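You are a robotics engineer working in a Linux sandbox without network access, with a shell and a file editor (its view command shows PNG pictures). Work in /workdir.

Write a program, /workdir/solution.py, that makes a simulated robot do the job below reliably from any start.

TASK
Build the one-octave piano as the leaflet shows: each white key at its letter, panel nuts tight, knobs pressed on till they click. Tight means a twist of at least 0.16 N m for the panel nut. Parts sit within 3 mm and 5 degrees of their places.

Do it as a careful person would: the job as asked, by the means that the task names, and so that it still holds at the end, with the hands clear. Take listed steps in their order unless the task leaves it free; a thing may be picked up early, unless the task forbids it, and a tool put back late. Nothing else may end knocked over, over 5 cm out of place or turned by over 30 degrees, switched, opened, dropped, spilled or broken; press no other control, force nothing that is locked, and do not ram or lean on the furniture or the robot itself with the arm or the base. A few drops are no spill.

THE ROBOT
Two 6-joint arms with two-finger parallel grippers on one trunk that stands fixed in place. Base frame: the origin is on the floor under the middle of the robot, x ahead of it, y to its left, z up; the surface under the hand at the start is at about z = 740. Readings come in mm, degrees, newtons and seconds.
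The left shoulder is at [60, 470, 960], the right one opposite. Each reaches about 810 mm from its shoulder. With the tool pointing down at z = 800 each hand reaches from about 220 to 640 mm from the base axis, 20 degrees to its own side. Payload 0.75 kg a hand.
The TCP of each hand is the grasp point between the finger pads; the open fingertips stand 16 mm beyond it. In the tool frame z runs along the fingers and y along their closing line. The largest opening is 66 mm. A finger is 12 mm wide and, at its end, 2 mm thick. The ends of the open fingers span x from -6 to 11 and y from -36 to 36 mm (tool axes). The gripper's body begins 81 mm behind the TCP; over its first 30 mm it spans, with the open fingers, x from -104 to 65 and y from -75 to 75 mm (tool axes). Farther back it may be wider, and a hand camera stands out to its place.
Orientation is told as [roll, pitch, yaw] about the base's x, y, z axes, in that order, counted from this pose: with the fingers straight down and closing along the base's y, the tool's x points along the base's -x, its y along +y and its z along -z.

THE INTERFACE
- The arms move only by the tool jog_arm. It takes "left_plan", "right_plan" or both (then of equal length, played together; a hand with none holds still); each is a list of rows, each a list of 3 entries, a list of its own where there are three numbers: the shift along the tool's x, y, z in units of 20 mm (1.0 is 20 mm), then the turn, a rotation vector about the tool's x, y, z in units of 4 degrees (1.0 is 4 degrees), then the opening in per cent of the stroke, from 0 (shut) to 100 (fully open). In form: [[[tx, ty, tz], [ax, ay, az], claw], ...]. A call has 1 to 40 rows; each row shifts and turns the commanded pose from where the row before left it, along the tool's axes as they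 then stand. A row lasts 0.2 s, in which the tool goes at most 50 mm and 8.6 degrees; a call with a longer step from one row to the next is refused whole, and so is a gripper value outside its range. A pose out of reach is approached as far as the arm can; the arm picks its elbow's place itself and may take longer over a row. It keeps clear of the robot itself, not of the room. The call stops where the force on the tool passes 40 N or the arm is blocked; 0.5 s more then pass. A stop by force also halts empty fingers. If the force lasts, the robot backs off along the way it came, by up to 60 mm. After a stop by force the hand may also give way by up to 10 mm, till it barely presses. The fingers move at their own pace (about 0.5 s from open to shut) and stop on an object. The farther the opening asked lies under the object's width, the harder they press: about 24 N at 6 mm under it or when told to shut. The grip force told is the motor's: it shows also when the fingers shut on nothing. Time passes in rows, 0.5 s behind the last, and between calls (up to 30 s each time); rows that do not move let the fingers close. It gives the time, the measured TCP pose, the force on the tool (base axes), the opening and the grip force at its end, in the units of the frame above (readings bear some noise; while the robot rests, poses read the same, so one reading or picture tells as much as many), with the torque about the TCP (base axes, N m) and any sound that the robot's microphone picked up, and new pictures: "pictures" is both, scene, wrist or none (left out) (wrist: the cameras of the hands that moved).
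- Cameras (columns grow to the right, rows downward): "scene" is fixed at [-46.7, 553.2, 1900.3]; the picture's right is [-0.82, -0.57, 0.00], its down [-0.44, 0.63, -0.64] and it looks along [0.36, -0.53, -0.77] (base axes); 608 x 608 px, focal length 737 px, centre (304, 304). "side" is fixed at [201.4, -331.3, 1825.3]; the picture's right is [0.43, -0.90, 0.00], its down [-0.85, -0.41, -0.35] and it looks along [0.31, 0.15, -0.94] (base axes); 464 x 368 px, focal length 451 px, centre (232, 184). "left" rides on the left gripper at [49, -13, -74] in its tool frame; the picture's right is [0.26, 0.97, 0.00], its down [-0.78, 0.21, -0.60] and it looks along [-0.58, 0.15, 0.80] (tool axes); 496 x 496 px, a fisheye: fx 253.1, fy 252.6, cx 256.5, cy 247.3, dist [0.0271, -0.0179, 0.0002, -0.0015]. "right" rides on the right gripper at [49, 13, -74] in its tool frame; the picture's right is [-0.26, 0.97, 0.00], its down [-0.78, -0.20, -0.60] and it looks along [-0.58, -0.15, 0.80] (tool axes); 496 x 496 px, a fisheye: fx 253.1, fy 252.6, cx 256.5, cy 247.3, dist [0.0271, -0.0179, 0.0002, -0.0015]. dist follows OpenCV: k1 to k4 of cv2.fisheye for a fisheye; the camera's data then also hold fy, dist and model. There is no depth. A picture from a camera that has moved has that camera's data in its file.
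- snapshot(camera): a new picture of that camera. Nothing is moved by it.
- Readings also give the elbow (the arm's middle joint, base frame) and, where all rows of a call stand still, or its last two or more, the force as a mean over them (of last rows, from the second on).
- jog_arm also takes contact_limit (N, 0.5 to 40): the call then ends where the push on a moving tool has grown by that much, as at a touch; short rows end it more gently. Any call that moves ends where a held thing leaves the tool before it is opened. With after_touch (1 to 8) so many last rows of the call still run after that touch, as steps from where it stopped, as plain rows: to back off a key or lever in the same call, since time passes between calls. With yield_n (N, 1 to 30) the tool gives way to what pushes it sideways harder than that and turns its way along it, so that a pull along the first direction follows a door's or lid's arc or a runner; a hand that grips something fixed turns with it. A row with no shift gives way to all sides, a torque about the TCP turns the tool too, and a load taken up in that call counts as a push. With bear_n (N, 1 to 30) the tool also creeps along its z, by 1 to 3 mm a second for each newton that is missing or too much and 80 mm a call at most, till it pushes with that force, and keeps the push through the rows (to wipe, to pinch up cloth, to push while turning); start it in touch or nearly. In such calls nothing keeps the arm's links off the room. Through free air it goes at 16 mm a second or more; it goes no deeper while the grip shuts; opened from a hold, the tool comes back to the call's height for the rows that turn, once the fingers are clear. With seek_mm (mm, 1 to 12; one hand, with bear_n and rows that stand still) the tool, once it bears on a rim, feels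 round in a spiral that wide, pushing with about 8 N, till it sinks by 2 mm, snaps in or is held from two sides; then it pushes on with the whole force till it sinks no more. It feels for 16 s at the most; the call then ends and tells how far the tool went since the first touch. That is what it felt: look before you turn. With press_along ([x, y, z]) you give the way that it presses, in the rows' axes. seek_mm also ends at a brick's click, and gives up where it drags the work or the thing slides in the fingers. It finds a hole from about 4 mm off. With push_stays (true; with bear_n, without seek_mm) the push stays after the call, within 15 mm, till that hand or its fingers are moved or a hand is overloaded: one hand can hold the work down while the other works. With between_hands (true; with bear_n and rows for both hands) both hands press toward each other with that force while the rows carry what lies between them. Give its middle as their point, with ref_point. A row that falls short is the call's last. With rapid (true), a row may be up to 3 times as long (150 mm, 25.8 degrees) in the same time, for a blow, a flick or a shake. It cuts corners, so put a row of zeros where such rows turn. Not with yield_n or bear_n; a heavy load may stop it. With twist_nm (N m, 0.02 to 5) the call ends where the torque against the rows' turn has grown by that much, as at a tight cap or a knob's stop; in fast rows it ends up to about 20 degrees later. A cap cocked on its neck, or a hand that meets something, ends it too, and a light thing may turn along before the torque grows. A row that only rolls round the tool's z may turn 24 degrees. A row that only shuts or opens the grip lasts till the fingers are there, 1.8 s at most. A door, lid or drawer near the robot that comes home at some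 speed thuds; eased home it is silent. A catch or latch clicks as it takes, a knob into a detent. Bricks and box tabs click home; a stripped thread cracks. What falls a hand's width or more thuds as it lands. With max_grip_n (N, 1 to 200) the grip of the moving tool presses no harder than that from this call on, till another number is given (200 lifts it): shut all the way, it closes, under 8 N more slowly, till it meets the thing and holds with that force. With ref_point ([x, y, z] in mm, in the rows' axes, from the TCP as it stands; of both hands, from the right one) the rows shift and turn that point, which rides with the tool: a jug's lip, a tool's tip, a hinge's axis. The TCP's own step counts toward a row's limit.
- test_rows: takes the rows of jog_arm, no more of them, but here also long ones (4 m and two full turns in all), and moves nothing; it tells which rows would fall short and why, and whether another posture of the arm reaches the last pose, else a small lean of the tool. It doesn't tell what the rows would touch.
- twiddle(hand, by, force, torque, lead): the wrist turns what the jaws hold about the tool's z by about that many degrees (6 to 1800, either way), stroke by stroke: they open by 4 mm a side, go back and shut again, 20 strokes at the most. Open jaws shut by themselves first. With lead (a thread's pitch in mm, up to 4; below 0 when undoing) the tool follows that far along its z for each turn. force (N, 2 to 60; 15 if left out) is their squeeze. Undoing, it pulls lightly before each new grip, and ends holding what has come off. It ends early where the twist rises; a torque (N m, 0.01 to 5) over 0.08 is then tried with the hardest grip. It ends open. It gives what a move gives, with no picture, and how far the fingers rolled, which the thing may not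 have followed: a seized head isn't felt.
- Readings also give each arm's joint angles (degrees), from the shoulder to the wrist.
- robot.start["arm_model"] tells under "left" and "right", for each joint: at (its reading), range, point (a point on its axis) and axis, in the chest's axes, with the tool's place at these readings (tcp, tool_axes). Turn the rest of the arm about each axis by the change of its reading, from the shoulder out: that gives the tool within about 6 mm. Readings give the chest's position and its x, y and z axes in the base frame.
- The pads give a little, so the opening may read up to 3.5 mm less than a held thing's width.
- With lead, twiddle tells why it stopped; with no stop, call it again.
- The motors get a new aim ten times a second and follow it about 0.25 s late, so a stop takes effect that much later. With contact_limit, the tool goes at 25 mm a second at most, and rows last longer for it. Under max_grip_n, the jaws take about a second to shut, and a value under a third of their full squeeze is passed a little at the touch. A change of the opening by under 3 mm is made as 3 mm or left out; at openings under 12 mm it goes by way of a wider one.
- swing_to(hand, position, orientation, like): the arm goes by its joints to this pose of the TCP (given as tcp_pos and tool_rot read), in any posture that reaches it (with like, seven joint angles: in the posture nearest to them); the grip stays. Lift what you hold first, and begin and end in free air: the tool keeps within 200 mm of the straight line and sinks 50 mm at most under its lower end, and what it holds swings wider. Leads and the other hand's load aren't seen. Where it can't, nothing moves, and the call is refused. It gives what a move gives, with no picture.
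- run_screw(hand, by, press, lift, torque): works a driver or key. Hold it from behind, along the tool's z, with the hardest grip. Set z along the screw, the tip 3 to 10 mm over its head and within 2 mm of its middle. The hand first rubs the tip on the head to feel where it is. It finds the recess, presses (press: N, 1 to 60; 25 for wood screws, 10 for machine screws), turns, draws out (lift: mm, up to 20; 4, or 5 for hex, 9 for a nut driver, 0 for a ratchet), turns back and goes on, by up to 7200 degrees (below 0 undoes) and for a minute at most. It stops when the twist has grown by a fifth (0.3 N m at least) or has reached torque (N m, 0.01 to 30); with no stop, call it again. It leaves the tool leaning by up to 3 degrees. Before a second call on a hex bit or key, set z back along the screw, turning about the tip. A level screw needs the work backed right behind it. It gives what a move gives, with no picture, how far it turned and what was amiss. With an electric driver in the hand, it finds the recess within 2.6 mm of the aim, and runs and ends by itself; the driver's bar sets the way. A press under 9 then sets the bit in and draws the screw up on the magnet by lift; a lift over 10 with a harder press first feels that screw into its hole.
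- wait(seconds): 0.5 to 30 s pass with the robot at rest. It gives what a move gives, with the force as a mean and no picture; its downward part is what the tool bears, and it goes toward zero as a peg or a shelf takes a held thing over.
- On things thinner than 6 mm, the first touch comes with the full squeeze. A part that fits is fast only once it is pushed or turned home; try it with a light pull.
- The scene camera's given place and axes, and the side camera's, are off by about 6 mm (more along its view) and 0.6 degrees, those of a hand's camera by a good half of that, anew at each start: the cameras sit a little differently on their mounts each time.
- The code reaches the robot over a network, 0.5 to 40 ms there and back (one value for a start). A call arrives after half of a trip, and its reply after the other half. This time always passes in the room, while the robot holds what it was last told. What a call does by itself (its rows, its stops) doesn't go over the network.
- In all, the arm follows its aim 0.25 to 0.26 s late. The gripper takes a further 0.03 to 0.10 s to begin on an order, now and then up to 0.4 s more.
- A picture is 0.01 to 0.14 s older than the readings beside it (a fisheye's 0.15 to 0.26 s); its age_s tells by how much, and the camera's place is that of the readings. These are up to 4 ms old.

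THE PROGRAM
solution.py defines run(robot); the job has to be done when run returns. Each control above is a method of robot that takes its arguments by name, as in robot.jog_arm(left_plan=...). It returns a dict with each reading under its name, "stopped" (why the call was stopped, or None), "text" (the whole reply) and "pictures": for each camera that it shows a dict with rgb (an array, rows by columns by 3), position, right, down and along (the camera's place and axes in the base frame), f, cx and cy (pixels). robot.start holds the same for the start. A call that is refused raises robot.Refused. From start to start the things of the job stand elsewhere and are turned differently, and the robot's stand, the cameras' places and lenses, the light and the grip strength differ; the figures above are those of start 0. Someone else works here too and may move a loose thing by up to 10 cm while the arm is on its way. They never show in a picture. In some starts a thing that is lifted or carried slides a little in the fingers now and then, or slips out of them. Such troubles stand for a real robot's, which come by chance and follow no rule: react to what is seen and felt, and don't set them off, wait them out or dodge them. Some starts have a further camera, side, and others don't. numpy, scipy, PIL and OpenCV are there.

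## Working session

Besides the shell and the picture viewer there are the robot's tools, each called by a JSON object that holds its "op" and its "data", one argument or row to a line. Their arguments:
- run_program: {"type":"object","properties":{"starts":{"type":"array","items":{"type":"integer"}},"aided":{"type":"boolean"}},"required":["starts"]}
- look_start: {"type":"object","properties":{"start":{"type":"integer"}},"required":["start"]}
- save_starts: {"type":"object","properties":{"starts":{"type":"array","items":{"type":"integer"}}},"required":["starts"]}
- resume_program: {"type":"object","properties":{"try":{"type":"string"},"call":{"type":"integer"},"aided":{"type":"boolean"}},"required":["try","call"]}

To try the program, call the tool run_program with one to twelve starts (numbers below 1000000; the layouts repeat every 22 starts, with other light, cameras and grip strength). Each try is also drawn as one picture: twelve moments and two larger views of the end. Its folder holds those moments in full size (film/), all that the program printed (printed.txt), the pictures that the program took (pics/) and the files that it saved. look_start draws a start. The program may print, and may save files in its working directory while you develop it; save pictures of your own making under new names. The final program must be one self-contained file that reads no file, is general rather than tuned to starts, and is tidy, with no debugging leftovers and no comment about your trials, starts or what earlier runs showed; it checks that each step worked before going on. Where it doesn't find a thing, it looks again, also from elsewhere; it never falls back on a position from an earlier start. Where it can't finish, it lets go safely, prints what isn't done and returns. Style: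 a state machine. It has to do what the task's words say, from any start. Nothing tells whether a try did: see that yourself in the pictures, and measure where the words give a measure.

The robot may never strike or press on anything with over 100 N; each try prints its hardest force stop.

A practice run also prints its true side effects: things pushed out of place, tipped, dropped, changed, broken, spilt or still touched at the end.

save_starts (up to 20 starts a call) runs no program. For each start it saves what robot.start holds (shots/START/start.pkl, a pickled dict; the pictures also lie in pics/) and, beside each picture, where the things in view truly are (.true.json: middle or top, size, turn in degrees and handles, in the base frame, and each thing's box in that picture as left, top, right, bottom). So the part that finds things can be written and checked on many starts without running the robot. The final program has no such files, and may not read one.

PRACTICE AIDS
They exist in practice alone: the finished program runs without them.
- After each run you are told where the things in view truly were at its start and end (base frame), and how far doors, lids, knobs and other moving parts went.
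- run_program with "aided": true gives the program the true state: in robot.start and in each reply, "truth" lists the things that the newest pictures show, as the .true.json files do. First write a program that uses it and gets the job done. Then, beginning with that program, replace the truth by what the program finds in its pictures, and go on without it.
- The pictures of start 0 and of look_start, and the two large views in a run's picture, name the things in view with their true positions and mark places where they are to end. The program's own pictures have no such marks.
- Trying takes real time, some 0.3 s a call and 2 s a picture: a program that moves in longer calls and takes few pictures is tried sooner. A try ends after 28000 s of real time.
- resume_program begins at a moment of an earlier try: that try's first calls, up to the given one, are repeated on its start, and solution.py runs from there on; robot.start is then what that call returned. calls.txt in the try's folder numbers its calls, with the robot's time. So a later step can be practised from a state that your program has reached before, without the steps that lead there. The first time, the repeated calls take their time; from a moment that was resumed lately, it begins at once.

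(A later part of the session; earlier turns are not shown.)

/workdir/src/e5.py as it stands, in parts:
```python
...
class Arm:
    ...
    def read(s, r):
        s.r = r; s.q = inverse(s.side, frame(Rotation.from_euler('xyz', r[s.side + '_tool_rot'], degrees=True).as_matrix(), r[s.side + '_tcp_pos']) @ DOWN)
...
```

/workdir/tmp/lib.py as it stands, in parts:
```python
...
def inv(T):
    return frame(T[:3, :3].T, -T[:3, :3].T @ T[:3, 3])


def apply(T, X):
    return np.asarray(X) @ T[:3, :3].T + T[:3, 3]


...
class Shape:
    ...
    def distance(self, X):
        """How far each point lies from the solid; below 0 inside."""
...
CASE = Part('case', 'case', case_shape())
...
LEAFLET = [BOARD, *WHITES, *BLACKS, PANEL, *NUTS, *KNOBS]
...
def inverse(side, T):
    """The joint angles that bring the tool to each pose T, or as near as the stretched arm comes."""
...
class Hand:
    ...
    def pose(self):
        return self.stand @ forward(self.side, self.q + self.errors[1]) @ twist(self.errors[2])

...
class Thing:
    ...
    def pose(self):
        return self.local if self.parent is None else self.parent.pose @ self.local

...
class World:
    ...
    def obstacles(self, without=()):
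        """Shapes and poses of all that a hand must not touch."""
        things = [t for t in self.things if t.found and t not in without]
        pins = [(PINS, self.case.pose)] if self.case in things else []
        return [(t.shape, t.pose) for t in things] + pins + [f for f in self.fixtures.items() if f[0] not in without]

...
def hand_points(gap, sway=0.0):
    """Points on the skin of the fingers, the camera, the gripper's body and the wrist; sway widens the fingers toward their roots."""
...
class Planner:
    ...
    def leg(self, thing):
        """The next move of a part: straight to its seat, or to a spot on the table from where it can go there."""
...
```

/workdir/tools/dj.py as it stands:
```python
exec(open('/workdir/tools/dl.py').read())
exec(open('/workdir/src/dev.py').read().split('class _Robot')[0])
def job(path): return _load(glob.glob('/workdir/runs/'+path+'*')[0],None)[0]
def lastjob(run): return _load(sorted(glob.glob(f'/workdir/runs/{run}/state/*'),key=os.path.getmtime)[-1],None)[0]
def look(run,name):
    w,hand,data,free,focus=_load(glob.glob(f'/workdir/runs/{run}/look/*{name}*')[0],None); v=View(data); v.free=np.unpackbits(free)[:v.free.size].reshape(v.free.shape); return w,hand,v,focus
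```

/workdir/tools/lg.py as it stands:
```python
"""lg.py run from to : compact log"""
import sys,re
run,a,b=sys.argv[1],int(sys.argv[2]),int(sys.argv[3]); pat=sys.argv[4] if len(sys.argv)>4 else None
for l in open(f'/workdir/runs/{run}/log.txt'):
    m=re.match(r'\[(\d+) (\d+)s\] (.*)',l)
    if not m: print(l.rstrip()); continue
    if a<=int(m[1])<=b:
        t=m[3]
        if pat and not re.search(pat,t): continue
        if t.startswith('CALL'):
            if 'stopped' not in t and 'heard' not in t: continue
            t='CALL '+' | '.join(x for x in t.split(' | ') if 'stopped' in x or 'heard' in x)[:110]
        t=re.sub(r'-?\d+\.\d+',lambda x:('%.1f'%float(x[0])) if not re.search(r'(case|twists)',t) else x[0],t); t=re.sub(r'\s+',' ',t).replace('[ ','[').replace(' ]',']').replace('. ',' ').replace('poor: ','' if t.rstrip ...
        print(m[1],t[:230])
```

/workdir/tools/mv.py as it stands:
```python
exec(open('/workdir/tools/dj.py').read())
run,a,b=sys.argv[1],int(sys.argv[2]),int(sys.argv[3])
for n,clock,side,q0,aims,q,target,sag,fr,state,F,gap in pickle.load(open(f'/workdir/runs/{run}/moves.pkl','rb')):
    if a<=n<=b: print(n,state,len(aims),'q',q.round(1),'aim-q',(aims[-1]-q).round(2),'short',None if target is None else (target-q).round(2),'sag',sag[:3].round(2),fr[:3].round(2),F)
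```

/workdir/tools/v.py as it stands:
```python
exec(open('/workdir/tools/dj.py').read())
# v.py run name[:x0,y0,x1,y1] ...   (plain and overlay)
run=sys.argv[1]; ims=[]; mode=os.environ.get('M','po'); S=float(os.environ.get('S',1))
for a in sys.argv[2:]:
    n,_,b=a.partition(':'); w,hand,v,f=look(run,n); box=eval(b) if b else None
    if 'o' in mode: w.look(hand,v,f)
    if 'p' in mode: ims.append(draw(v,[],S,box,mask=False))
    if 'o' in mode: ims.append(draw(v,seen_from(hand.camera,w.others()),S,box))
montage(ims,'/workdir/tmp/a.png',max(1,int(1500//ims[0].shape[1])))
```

View /workdir/tmp/a.png

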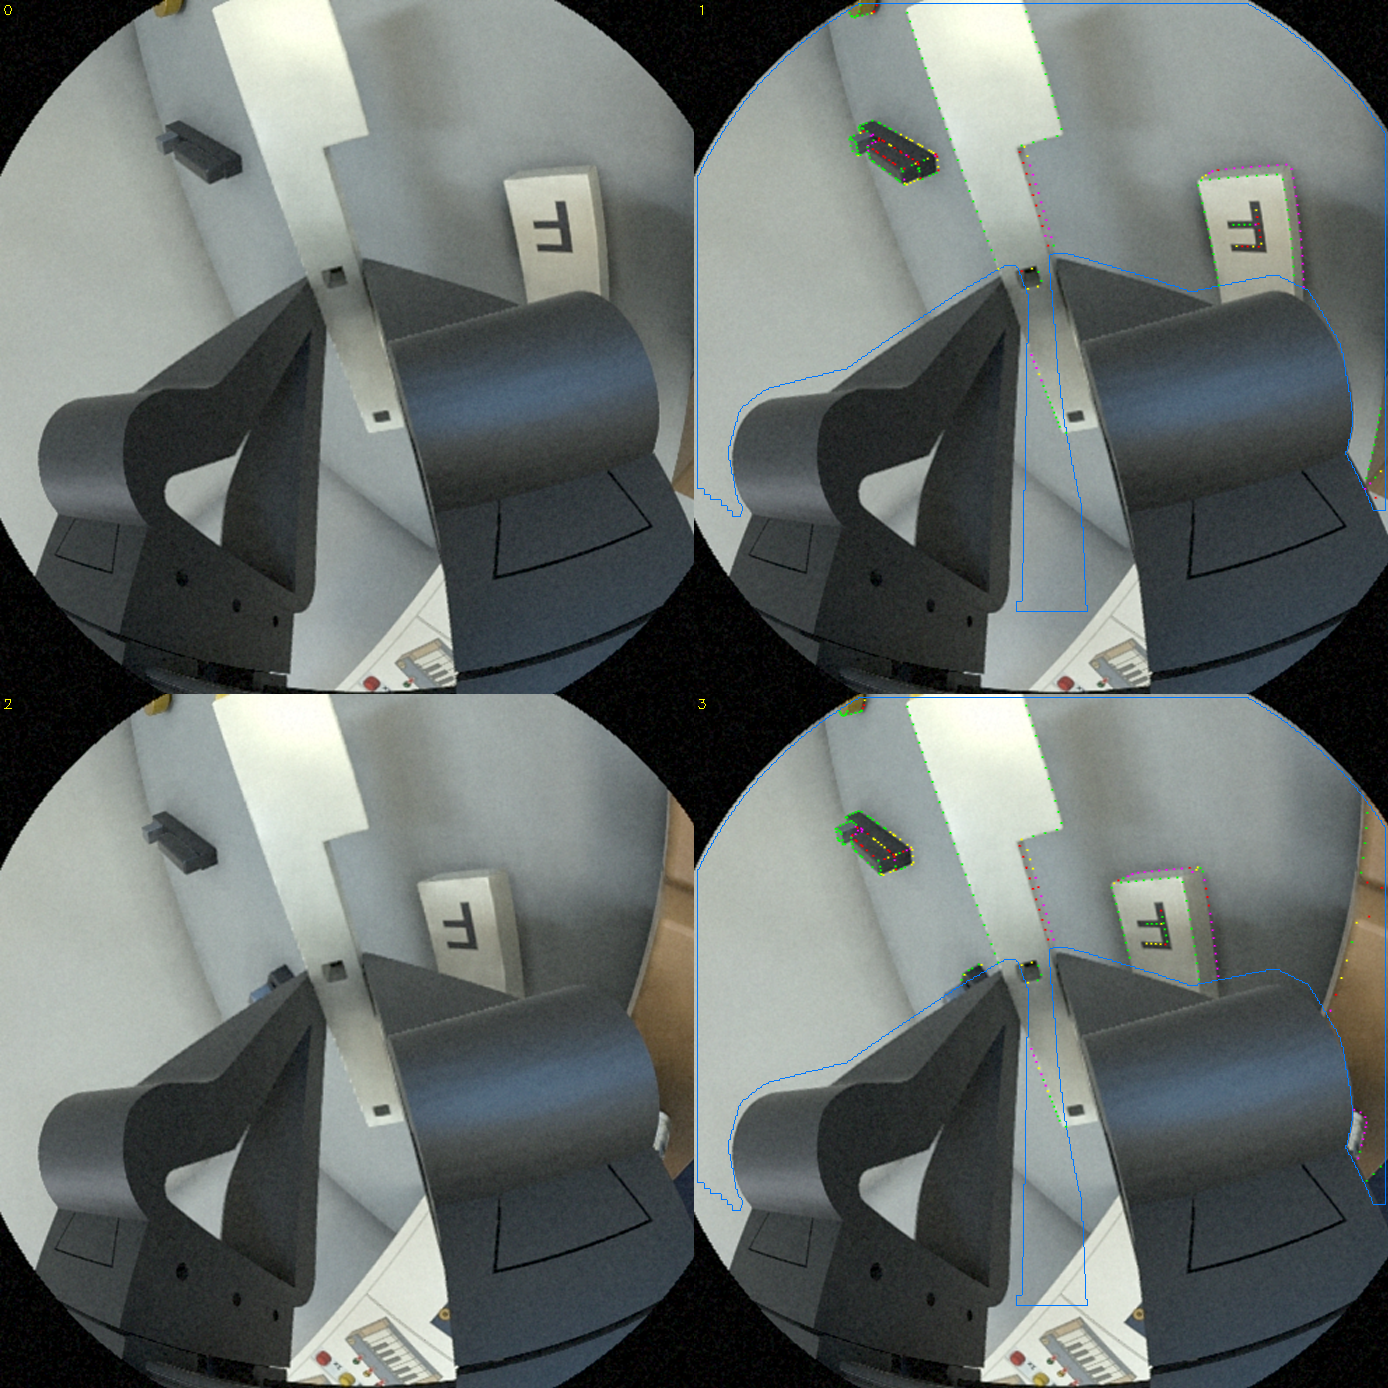

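```bash
cd /workdir; python - <<'E'
exec(open('/workdir/tools/dj.py').read())
j=job('036_start15/state/0116_RECOVER'); t=j.thing; arm=j.arm; w=j.world
for name,T in (('now',arm.pose),('goal',j.leg.spot@inv(t.local))):
    for gap in (13.,23.):
        P=hand_points(gap); X=apply(T,P)
        for sh,Q in w.obstacles([t]):
            d=sh.distance(apply(inv(Q),X))
            if d.min()<25: print(name,gap,[p.name for p in [CASE,*LEAFLET] if p.shape is sh],d.min().round(1),P[d.argmin()],apply(inv(Q),X)[d.argmin()])
print(apply(inv(arm.pose)@w.case.pose,[(107,52,66),(118,82,47),(118,21.8,47),(118,-82,28)]))
E
ls runs/036_start15/film runs/036_start15/pics | head -30
```

```text
now 13.0 ['case'] 7.7 [-19.5  75.  -81. ] [77.56 68.34 41.64]
now 13.0 ['contact board'] 23.0 [ 65.  75. -81.] [88.15 17.25 32.43]
now 13.0 ['key F'] 14.6 [11.43 13.76  3.  ] [ 16.94 -52.88  26.01]
now 13.0 [] 9.2 [  8.67  75.   -81.  ] [81.18 40.41 42.19]
now 23.0 ['case'] 7.7 [-19.5  75.  -81. ] [77.56 68.34 41.64]
now 23.0 ['contact board'] 23.0 [ 65.  75. -81.] [88.15 17.25 32.43]
now 23.0 ['key F'] 10.2 [11.43 18.76  3.  ] [ 13.42 -52.62  22.47]
now 23.0 [] 9.2 [  8.67  75.   -81.  ] [81.18 40.41 42.19]
goal 13.0 ['case'] 1.0 [  8.67  50.   -81.  ] [108.7   44.92  47.96]
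goal 13.0 ['contact board'] 11.4 [ 65.  75. -81.] [95.5  20.04 19.36]
goal 13.0 ['key F'] 7.1 [13.95 18.8  -9.  ] [ 14.35 -57.22  18.94]
goal 13.0 [] 11.6 [  8.67  75.   -81.  ] [91.09 43.47 30.28]
goal 23.0 ['case'] 1.0 [  8.67  50.   -81.  ] [108.7   44.92  47.96]
goal 23.0 ['contact board'] 11.4 [ 65.  75. -81.] [95.5  20.04 19.36]
goal 23.0 ['key F'] 2.9 [13.95 23.8  -9.  ] [ 10.85 -56.73  15.41]
goal 23.0 [] 11.6 [  8.67  75.   -81.  ] [91.09 43.47 30.28]
[[  0.95  38.9  -78.77]
 [-27.75  41.51 -55.29]
 [ 31.94  47.8  -59.95]
 [134.49  72.08 -54.55]]
runs/036_start15/film:
00_0s.png
01_17s.png
02_53s.png
03_76s.png
04_96s.png
05_122s.png
06_146s.png
07_185s.png
08_223s.png
09_262s.png
10_350s.png
11_409s.png

runs/036_start15/pics:
000_left.json
000_left.png
000_right.json
000_right.png
000_scene.json
000_scene.png
000_side.json
000_side.png
005_right.json
005_right.png
006_right.json
006_right.png
008_right.json
008_right.png
009_right.json
```

```bash
cd /workdir; python tools/lg.py 036_start14 755 840 | cut -c1-220
```

```text
758  down [-0.7 0.8 -0.5]
760 FIT left nut 
761 look 0761_167 r 0.2s jump 0.2 case 0.67/648 left nut 0.77/46 poor:black key 1 0.17/60
761  in hand [0.9 0.0 -0.5 0.0 -0.6 -0.] to seat [0.4 0.4 28.1 3.4 1.7 -134.9]
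762  h 23.0 [3.3 -2.4 -6.6] [10 8 -2.] 20.9
763  h 18.0 [-0.8 -0.1 -0.1] [-7.1 -6 1.2] 20.9
763 look 0763_168 r 0.2s jump 0.2 case 0.66/602 left nut 0.80/45 poor:black key 1 0.16/57
763  in hand [0.9 0.0 -0.6 0.0 -0.7 -0.0] to seat [-1.1 -0.1 18.1 0.8 1.2 -134.9]
764  h 13.0 [-0.4 -0.8 0.4] [-7 -6.2 0.2] 20.9
765  h 9.0 [-0.7 -0.5 3.0] [-9.6 -8.9 5.] 20.9
766  h 7.5 [0.2 -1.2 -0.5] [1.6 0.4 7.2] 20.9
767  h 6.0 [0.1 -1.1 1.] [-8.9 -8.4 5.8] 20.9
767 look 0767_169 r 0.2s jump 0.1 case 0.66/567 left nut 0.79/44 poor:black key 1 0.25/60
767  in hand [0.9 0.0 -0.7 -0.0 -0.8 -0.0] to seat [0.3 -1.4 7.1 -0.2 -0.2 -135.1]
767  sockets [0.3 -1.4 7.1]
767 SCREW left nut 
771 SCREW left nut 
772 look 0772_170 r 0.2s jump 0.4 case 0.56/500 left nut 0.64/71 
772  nut [0.0 -0.1 6.7] miss [-0.2 0.3 0.2]
777 SCREW left nut 
778 look 0778_171 r 0.2s jump 0.1 case 0.57/493 left nut 0.65/67 
778  nut [0.1 -0.1 6.0] miss [0.9 -1.3 -2.0]
781  centred [3.5 -1 -2.]
786 SCREW left nut 
787 look 0787_172 r 0.7s jump 0.0 case 0.03/471 left nut 0.00/47 poor:case 0.03/471,black key 4 0.02/27,black key 3 0.00/18,black key 5 0.06/16,top panel 0.01/182,left nut 0.00/47
787  nut [0 0 5.3] miss [21.4 15 -3.4]
790  centred [1.2 -0.3 -1.6]
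791  TROUBLE the fingers shut to 0.0 mm
791 RECOVER left nut 
793 look 0793_173 r 0.8s jump 0.0 case 0.00/0 -case -contact board -key C -key F -key G -key B -key D -key E -key A -wide key C -black key 4 -black key 2 -black key 1 -black key 3 -black key 5 -top panel -left nut 
793 CHECK left nut 
795 look 0795_174 r 0.7s jump 0.4 case 0.63/936 left nut 0.60/57 +case +contact board +key C +key F +key G +key B +key D +key E +key A +wide key C +black key 4 +black key 2 +black key 1 +black key 3 +black key 5 +top pan
795  seated [0.0 0.1 5.1 -0.0 0.0 -0.] 0.6/57
798 look 0798_175 r 0.3s jump 0.4 case 0.62/846 left nut 0.46/53 
802  down [-2.0 4.7 7.6]
806  down [0.3 4.0 -0.1]
810  down [-0.5 2.7 -1.7]
811  TROUBLE the fingers did not get down round the left nut
811 RECOVER left nut 
813 look 0813_176 r 0.3s jump 0.5 case 0.62/777 
813 CHECK left nut 
815 look 0815_177 r 0.3s jump 0.2 case 0.61/694 left nut 0.54/56 
815  seated [-0.1 0.2 4.6 -0.1 -0.1 0.] 0.5/56
818 look 0818_178 r 0.3s jump 0.4 case 0.63/862 left nut 0.47/54 
822  down [-0.6 0.7 -6.0]
826  down [1.4 -1.2 -19.5]
830  down [-1.5 1.8 -1.7]
831  TROUBLE the fingers did not get down round the left nut
831 RECOVER left nut 
833 look 0833_179 r 0.3s jump 0.4 case 0.64/756 
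833 CHECK left nut 
835 look 0835_180 r 0.3s jump 0.2 case 0.63/685 left nut 0.56/66 
835  seated [-0.2 0.3 4.3 -0.1 -0.2 0.] 0.6/66
838 look 0838_181 r 0.3s jump 0.1 case 0.64/832 left nut 0.50/56 
```

```bash
cd /workdir; python tools/mv.py 036_start14 776 830 | cut -c1-200; sed -n 1,40p lib/30_arm_model.py
```

```text
776 SCREW 1 q [ 40.5  57.   43.9  -2.1  78.8 129.6] aim-q [-0.03 -1.3  -0.5   0.12 -0.05 -0.07] short None sag [ 0.01 -1.26 -0.61] [0.14 0.89 0.38] [-6.8, -5.7, 0.0]
779 SCREW 2 q [  41.    54.3   47.7   -3.3   75.6 -129.3] aim-q [ 0.07 -3.11  1.28 -0.2  -1.05  0.13] short [-0.07 -0.96  1.51 -0.14 -1.03  0.05] sag [ 0.01 -1.26 -0.61] [0.14 0.89 0.38] [8.7, 7.0, -1
780 SCREW 2 q [  40.8   54.8   47.9   -3.1   75.3 -129.5] aim-q [-0.26 -0.9   0.12  0.42 -0.09 -0.23] short [-0.11 -0.38 -0.01  0.31  0.21 -0.12] sag [-0.03 -1.52 -0.36] [0.13 1.   0.49] [-2.9, -2.6, 
781 SCREW 2 q [  40.2   55.7   45.9   -2.1   76.4 -130. ] aim-q [ 0.05 -0.77 -0.16  0.13  0.02 -0.07] short [ 0.23 -0.16  0.7  -0.06  0.01  0.07] sag [-0.04 -1.58 -0.36] [0.13 0.97 0.49] [-6.7, -5.4, 
783 SCREW 1 q [  40.    55.8   45.8   -2.    76.4 -130.5] aim-q [-0.02 -0.47  0.1  -0.11 -0.05  0.27] short None sag [-0.04 -1.58 -0.36] [0.13 0.97 0.49] [-2.5, -1.5, 4.5]
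785 SCREW 1 q [ 41.1  56.1  45.7  -1.6  75.8 129.1] aim-q [-0.04 -1.48 -0.58 -0.07  0.2   0.29] short None sag [-0.04 -1.58 -0.36] [0.13 0.97 0.49] [8.0, 7.8, 1.2]
788 SCREW 2 q [  40.9   53.6   48.5   -3.4   75.1 -129.6] aim-q [ 0.05 -2.67  0.58 -0.2  -0.6   0.19] short [-0.04 -0.11  0.45 -0.1  -0.34  0.33] sag [-0.04 -1.58 -0.36] [0.13 0.97 0.49] [10.4, 7.5, -
789 SCREW 2 q [  40.7   54.7   47.1   -2.7   75.6 -129.6] aim-q [-0.24 -0.83 -0.04  0.06 -0.18 -0.01] short [-0.06 -0.19  0.71 -0.08 -0.05 -0.06] sag [-0.06 -1.63 -0.17] [0.13 0.99 0.57] [-7.3, -6.0, 
790 SCREW 2 q [  40.4   55.5   46.6   -2.3   76.2 -129.7] aim-q [-0.19 -0.51 -0.7   0.26  0.1  -0.31] short [ 0.02  0.22 -0.11  0.16  0.24 -0.34] sag [-0.08 -1.69 -0.1 ] [0.14 0.97 0.49] [-6.9, -6.7, 
793 RECOVER 5 q [  40.4   53.9   44.5   -2.3   79.3 -129.5] aim-q [-0.08 -2.47 -0.58 -0.07  0.15  0.01] short [-0.    0.19  0.01 -0.05  0.29 -0.07] sag [-0.08 -1.69 -0.1 ] [0.14 0.97 0.49] [3.0, 1.8, 
794 CHECK 3 q [  40.4   53.2   42.3   -2.4   81.5 -129.6] aim-q [-0.05 -2.59  0.13  0.03 -0.23  0.11] short [ 0.02  0.07  0.72  0.05 -0.08  0.02] sag [-0.08 -1.69 -0.1 ] [0.14 0.97 0.49] [8.9, 7.6, -0
795 CHECK 3 q [  40.4   52.    45.5   -2.3   80.  -129.6] aim-q [ 0.13 -2.16 -0.55  0.05  0.3   0.28] short [ 0.1   0.5  -0.94  0.02  0.72  0.12] sag [-0.08 -1.69 -0.1 ] [0.14 0.97 0.49] [9.5, 6.8, -0
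796 CHECK 1 q [  40.4   51.9   46.3   -2.2   79.3 -129.6] aim-q [-0.08 -1.53 -1.04 -0.1   0.51  0.08] short [-0.    0.07 -0.83 -0.07  0.69 -0.02] sag [-0.08 -1.6  -0.2 ] [0.14 0.93 0.45] [7.3, 6.2, -0
798 CHECK 6 q [  38.9   61.1   27.6   -1.7   89.5 -114.4] aim-q [-0.14 -0.42 -0.91 -0.06  0.4   0.04] short [ 0.08  0.26 -0.26 -0.17  0.48 -0.12] sag [-0.08 -1.6  -0.2 ] [0.14 0.93 0.45] [-9.0, -6.6, 
799 CHECK 6 q [  39.6   65.7   22.2   -3.7   88.9 -113.7] aim-q [ 0.   -2.31 -0.41 -0.04 -0.07 -0.19] short [ 0.07  0.2  -0.62  0.02  0.15 -0.29] sag [-0.06 -1.56 -0.25] [0.13 0.95 0.46] [6.6, 5.5, -0
800 CHECK 2 q [  39.5   68.6   16.9   -3.3   90.9 -113.8] aim-q [-0.23 -0.73  0.74  0.24 -0.43 -0.34] short [-0.04 -0.12  1.45  0.18 -0.46 -0.35] sag [-0.06 -1.56 -0.25] [0.13 0.95 0.46] [-1.4, -1.2, 
801 CHECK 2 q [  39.4   69.4   18.5   -2.7   90.  -114. ] aim-q [-0.33  2.36 -6.93  0.25  3.42 -0.38] short [-0.14  3.27 -6.83  0.19  3.7  -0.41] sag [-0.06 -1.56 -0.25] [0.13 0.95 0.46] [2.2, 2.4, 1.
802 CHECK 2 q [  39.1   68.8   21.9   -2.1   88.1 -114.3] aim-q [ -0.24   3.51 -10.39   0.19   5.4   -0.26] short [ -0.05   4.42 -10.29   0.12   5.68  -0.28] sag [-0.06 -1.56 -0.25] [0.13 0.95 0.46] [
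803 CHECK 7 q [  39.7   66.6   19.5   -3.9   90.  -113.9] aim-q [ 0.1  -3.19  1.38 -0.13 -0.94  0.  ] short [ 0.04 -0.68  2.1   0.05 -0.98 -0.1 ] sag [-0.06 -1.56 -0.25] [0.13 0.95 0.46] [7.4, 5.6, -1
804 CHECK 2 q [  39.4   71.    11.2   -3.3   93.9 -114.3] aim-q [-0.11 -3.22  6.5   0.17 -3.46  0.16] short [ 0.08 -2.6   7.21  0.1  -3.5   0.15] sag [-0.06 -1.56 -0.25] [0.13 0.95 0.46] [-1.6, -1.9, 
805 CHECK 2 q [  39.2   69.4   18.2   -2.7   90.2 -114.3] aim-q [-0.09  2.6  -6.33  0.17  3.27 -0.06] short [ 0.1   3.21 -6.55  0.11  3.49 -0.07] sag [-0.06 -1.56 -0.25] [0.13 0.95 0.46] [0.0, -0.1, 1
806 CHECK 2 q [  38.9   69.4   19.3   -2.    89.9 -114.7] aim-q [ 0.01  2.93 -7.76 -0.    3.63  0.16] short [ 0.2   3.84 -7.66 -0.07  3.91  0.13] sag [-0.06 -1.56 -0.25] [0.13 0.95 0.46] [2.2, 1.2, 0.
807 CHECK 6 q [  39.6   65.5   20.2   -3.9   90.1 -114. ] aim-q [ 0.14 -2.18  1.66 -0.17 -1.24  0.2 ] short [ 0.08  0.33  1.44  0.01 -1.1   0.06] sag [-0.06 -1.56 -0.25] [0.13 0.95 0.46] [-1.6, -1.2, 
808 CHECK 2 q [  39.6   69.2   14.8   -3.3   91.9 -114.2] aim-q [-0.28 -1.43  2.99  0.14 -1.52  0.1 ] short [-0.09 -0.82  3.7   0.08 -1.55  0.08] sag [-0.06 -1.56 -0.25] [0.13 0.95 0.46] [-0.6, -1.1, 
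809 CHECK 2 q [  39.3   69.1   17.6   -2.6   90.6 -114.1] aim-q [-0.24  2.65 -6.08  0.04  2.77 -0.25] short [-0.04  3.57 -5.98 -0.03  3.04 -0.28] sag [-0.06 -1.56 -0.25] [0.13 0.95 0.46] [-0.4, 0.2, 2
810 CHECK 2 q [  39.1   69.    19.8   -2.3   89.5 -114.2] aim-q [-0.21  3.31 -8.22  0.27  4.04 -0.26] short [-0.02  4.22 -8.12  0.2   4.32 -0.29] sag [-0.06 -1.56 -0.25] [0.13 0.95 0.46] [-1.8, -1.5, 
811 CHECK 5 q [  39.7   65.1   21.7   -4.    89.4 -113.8] aim-q [ 0.12 -1.81  0.14 -0.02 -0.4  -0.01] short [ 0.05  0.7  -0.07  0.16 -0.34 -0.14] sag [-0.06 -1.56 -0.25] [0.13 0.95 0.46] [-2.8, -3.2, 
813 RECOVER 5 q [  39.7   65.    17.1   -4.2   93.7 -113.7] aim-q [-0.1   1.9  -5.56 -0.15  2.75 -0.31] short [-0.01  2.82 -5.46 -0.06  3.03 -0.35] sag [-0.06 -1.56 -0.25] [0.13 0.95 0.46] [-4.0, -3.4
814 CHECK 3 q [  39.7   66.4   11.2   -4.3   97.8 -114. ] aim-q [-0.07 -2.57  0.15  0.01  0.06  0.1 ] short [-0.01 -0.07  0.4   0.08  0.02  0.08] sag [-0.06 -1.56 -0.25] [0.13 0.95 0.46] [2.8, 1.7, -2
815 CHECK 4 q [  39.7   62.5   25.5   -4.2   88.2 -113.3] aim-q [ 0.1  -2.64  0.55 -0.03 -0.57  0.03] short [ 0.1  -0.32  0.34  0.   -0.34 -0.11] sag [-0.06 -1.56 -0.25] [0.13 0.95 0.46] [9.9, 8.1, -1
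816 CHECK 1 q [  39.7   62.6   23.5   -4.3   89.4 -113.3] aim-q [-0.03 -1.66  1.76 -0.01 -1.35  0.06] short [ 0.03 -0.1   2.01  0.05 -1.25 -0.01] sag [-0.06 -1.56 -0.25] [0.13 0.95 0.46] [-7.2, -5.7, 
818 CHECK 3 q [  39.    61.3   25.2   -2.1   91.6 -114.7] aim-q [-0.09 -1.97  1.51  0.12 -1.08  0.1 ] short [ 0.11  0.54  1.29  0.06 -1.12  0.09] sag [-0.06 -1.56 -0.25] [0.13 0.95 0.46] [4.4, 3.4, 1.
819 CHECK 8 q [  39.8   67.3   20.2   -3.8   90.1 -114.1] aim-q [-0.06 -2.78  0.46 -0.04 -0.6   0.3 ] short [-0.04 -0.6  -0.01 -0.01 -0.24  0.15] sag [-0.02 -1.33 -0.1 ] [0.11 0.85 0.57] [8.0, 6.8, -1
820 CHECK 2 q [  39.6   69.3   17.4   -3.3   90.9 -114. ] aim-q [-0.18 -0.23 -1.78  0.14  0.4  -0.2 ] short [-0.05  0.25 -1.11  0.05  0.64 -0.25] sag [-0.02 -1.33 -0.1 ] [0.11 0.85 0.57] [2.1, 2.5, 0.
821 CHECK 2 q [  39.4   69.6   19.5   -2.9   89.3 -114.1] aim-q [-0.19  2.37 -8.05  0.32  3.95 -0.22] short [-0.06  3.1  -7.89  0.23  4.45 -0.29] sag [-0.02 -1.33 -0.1 ] [0.11 0.85 0.57] [3.9, 3.5, -0
822 CHECK 2 q [  39.2   69.4   18.3   -2.1   90.1 -114.5] aim-q [-0.18  3.17 -6.81  0.16  3.29  0.  ] short [-0.05  3.9  -6.65  0.06  3.78 -0.06] sag [-0.02 -1.33 -0.1 ] [0.11 0.85 0.57] [-0.7, 0.5, 1
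823 CHECK 5 q [  39.6   65.9   22.3   -3.9   89.1 -113.9] aim-q [ 0.25 -1.57 -1.43 -0.14  0.4   0.13] short [ 0.16  0.62 -1.9   0.03  0.67 -0.04] sag [-0.02 -1.33 -0.1 ] [0.11 0.85 0.57] [-1.1, -2.4, 
824 CHECK 2 q [  39.6   67.3   20.8   -3.5   88.9 -113.9] aim-q [-0.18  1.66 -5.04  0.31  2.28 -0.31] short [-0.05  2.14 -4.37  0.21  2.52 -0.36] sag [-0.02 -1.33 -0.1 ] [0.11 0.85 0.57] [-6.4, -5.0, 
825 CHECK 2 q [  39.4   68.9   19.5   -2.7   89.1 -114.2] aim-q [-0.18  3.09 -8.04  0.1   4.12 -0.2 ] short [-0.05  3.82 -7.88  0.    4.62 -0.27] sag [-0.02 -1.33 -0.1 ] [0.11 0.85 0.57] [-5.4, -4.2, 
826 CHECK 2 q [  39.2   69.1   16.2   -2.4   91.4 -114.5] aim-q [-0.15  3.37 -4.67  0.35  1.91  0.02] short [-0.02  4.1  -4.51  0.25  2.41 -0.04] sag [-0.02 -1.33 -0.1 ] [0.11 0.85 0.57] [-8.6, -6.8, 
827 CHECK 3 q [  39.7   66.8   20.9   -4.    89.5 -113.8] aim-q [ 0.21 -2.51  0.05 -0.07 -0.2   0.01] short [ 0.12 -0.33 -0.42  0.1   0.16 -0.16] sag [-0.02 -1.33 -0.1 ] [0.11 0.85 0.57] [8.8, 6.9, -1
828 CHECK 2 q [  39.6   69.2   16.7   -3.6   90.9 -114. ] aim-q [-0.19 -0.35 -0.83  0.34  0.22 -0.19] short [-0.06  0.13 -0.16  0.24  0.46 -0.24] sag [-0.02 -1.33 -0.1 ] [0.11 0.85 0.57] [-4.6, -4.7, 
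829 CHECK 2 q [  39.3   69.5   16.4   -2.6   90.8 -114.3] aim-q [-0.07  2.43 -4.92 -0.02  2.37 -0.08] short [ 0.07  3.17 -4.76 -0.12  2.87 -0.14] sag [-0.02 -1.33 -0.1 ] [0.11 0.85 0.57] [-5.2, -5.3, 
830 CHECK 2 q [  39.2   68.9   20.    -2.2   89.1 -114.3] aim-q [-0.21  3.61 -8.53  0.16  4.22 -0.22] short [-0.08  4.35 -8.37  0.06  4.72 -0.28] sag [-0.02 -1.33 -0.1 ] [0.11 0.85 0.57] [-5.9, -5.8, 
# ---------------------------------------------------------------- the arm's geometry

SHOULDER = dict(left=np.array([60.0, 470.0, 960.0]), right=np.array([60.0, -470.0, 960.0]))
UPPER_ARM, FOREARM, HAND = (59.55, 0.0, 300.0), 300.0, 199.8
UPPER_LENGTH, UPPER_ANGLE = math.hypot(*UPPER_ARM), math.degrees(math.atan2(UPPER_ARM[0], UPPER_ARM[2]))
JOINT_LOW, JOINT_HIGH = np.array([-100, -60, 24, -100, 9, -170]), np.array([100, 69.3, 165, 100, 122, 170])


def forward(side, q):
    """The tool's pose at the six joint angles."""
    elbow = shift(*SHOULDER[side]) @ turn(2, q[0]) @ turn(1, q[1]) @ shift(*UPPER_ARM)
    return elbow @ turn(1, q[2]) @ shift(z=FOREARM) @ turn(2, q[3]) @ turn(1, q[4]) @ turn(2, q[5]) @ shift(z=HAND)


def jacobian(side, q):
    """The twists of the tool, in its own axes, for one degree of each joint."""
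    back = inv(forward(side, q))
    return np.stack([untwist(back @ forward(side, q + 0.01 * e)) / 0.01 for e in np.eye(6)], 1)


def inverse(side, T):
    """The joint angles that bring the tool to each pose T, or as near as the stretched arm comes."""
    x, y, z = np.moveaxis(T[..., :3, 3] - HAND * T[..., :3, 2] - SHOULDER[side], -1, 0)
    span = np.clip(np.sqrt(x * x + y * y + z * z), 50, UPPER_LENGTH + FOREARM - 1e-6)
    bend = np.arccos((span ** 2 - UPPER_LENGTH ** 2 - FOREARM ** 2) / (2 * UPPER_LENGTH * FOREARM))
    rise = np.arccos((span ** 2 + UPPER_LENGTH ** 2 - FOREARM ** 2) / (2 * span * UPPER_LENGTH))
    waist, shoulder = np.arctan2(y, x), np.arctan2(np.hypot(x, y), z) - rise
    c, s, cp, sp = (f(angle)[..., None] for angle in (waist, shoulder + bend) for f in (np.cos, np.sin))
    out, across = c * T[..., 0, :3] + s * T[..., 1, :3], c * T[..., 1, :3] - s * T[..., 0, :3]
    down, along = cp * out - sp * T[..., 2, :3], sp * out + cp * T[..., 2, :3]
    wrist = np.arctan2(across[..., 2], down[..., 2]), np.arccos(np.clip(along[..., 2], -1, 1)), np.arctan2(along[..., 1], -along[..., 0])
    return np.degrees(np.stack([waist, shoulder, bend, *wrist], -1)) + (0, -UPPER_ANGLE, UPPER_ANGLE, 0, 0, 0)
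```

```bash
cd /workdir; sed -n 781,792p runs/036_start14/calls.txt; grep -E "^\[78[2-9] " runs/036_start14/log.txt | cut -c1-400; python - <<'E'
exec(open('/workdir/tools/dj.py').read())
for n in ('0771','0777','0786'):
    j=job('036_start14/state/%s_SCREW'%n); a=j.arm; print(n,a.hand.q,inverse('right',a.aim),a.aim_known,a.rows_sent,a.opening,a.gap)
for n in ('0772','0778','0787'):
    w,hand,v,f=look('036_start14',n+'_'); print(n,hand.q,hand.pose[:3,3])
E
M=p S=1 python tools/v.py 036_start14 0778_ 0787_ 0793_
```

```text
781 1653.1 s jog_arm
782 1655.0 s jog_arm
783 1656.4 s jog_arm
784 1666.3 s jog_arm
785 1667.6 s jog_arm
786 1669.6 s jog_arm
787 1672.7 s jog_arm
788 1674.5 s jog_arm
789 1675.6 s jog_arm
790 1676.8 s jog_arm
791 1678.7 s jog_arm
792 1680.6 s jog_arm
[784 1666s] CALL jog_arm {'pictures': 'none', 'twist_nm': 0.14} right_ft_torque: [0.12, -0.29, 0.04] | right_finger_gap: 17.9 | right_grip_force: 22.1 | right joints allow a turn about the tool's z of: [40.0, -300.0]
[786 1670s] SCREW left nut 
[787 1673s] look 0787_172 r 0.7s jump 0.0 case 0.03/471 left nut 0.00/47 poor: case 0.03/471,black key 4 0.02/27,black key 3 0.00/18,black key 5 0.06/16,top panel 0.01/182,left nut 0.00/47
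[787 1673s]    nut [0.   0.   5.27] miss [21.42 15.   -3.36]
0771 [ 40.47  56.59  45.02  -2.3   78.18 129.72] [ 40.5   55.19  44.28  -2.3   78.3  129.72] True 99 32.79999923706055 32.9
0777 [ 40.33  57.02  43.79  -1.78  78.94 129.36] [ 40.42  55.66  43.47  -1.95  78.75 129.57] True 146 32.79999923706055 33.1
0786 [ 40.97  56.01  45.49  -1.57  76.14 129.23] [ 41.02  54.6   45.15  -1.69  75.95 129.43] True 199 32.79999923706055 32.7
0772 [  40.45   56.64   44.3    -2.28   78.61 -129.79] [ 501.68 -100.44  821.17]
0778 [  40.32   56.86   43.65   -1.88   78.73 -129.51] [503.07 -99.13 822.28]
0787 [  37.98   55.89   45.4    -2.56   77.04 -129.17] [ 519.71 -119.03  823.07]
```

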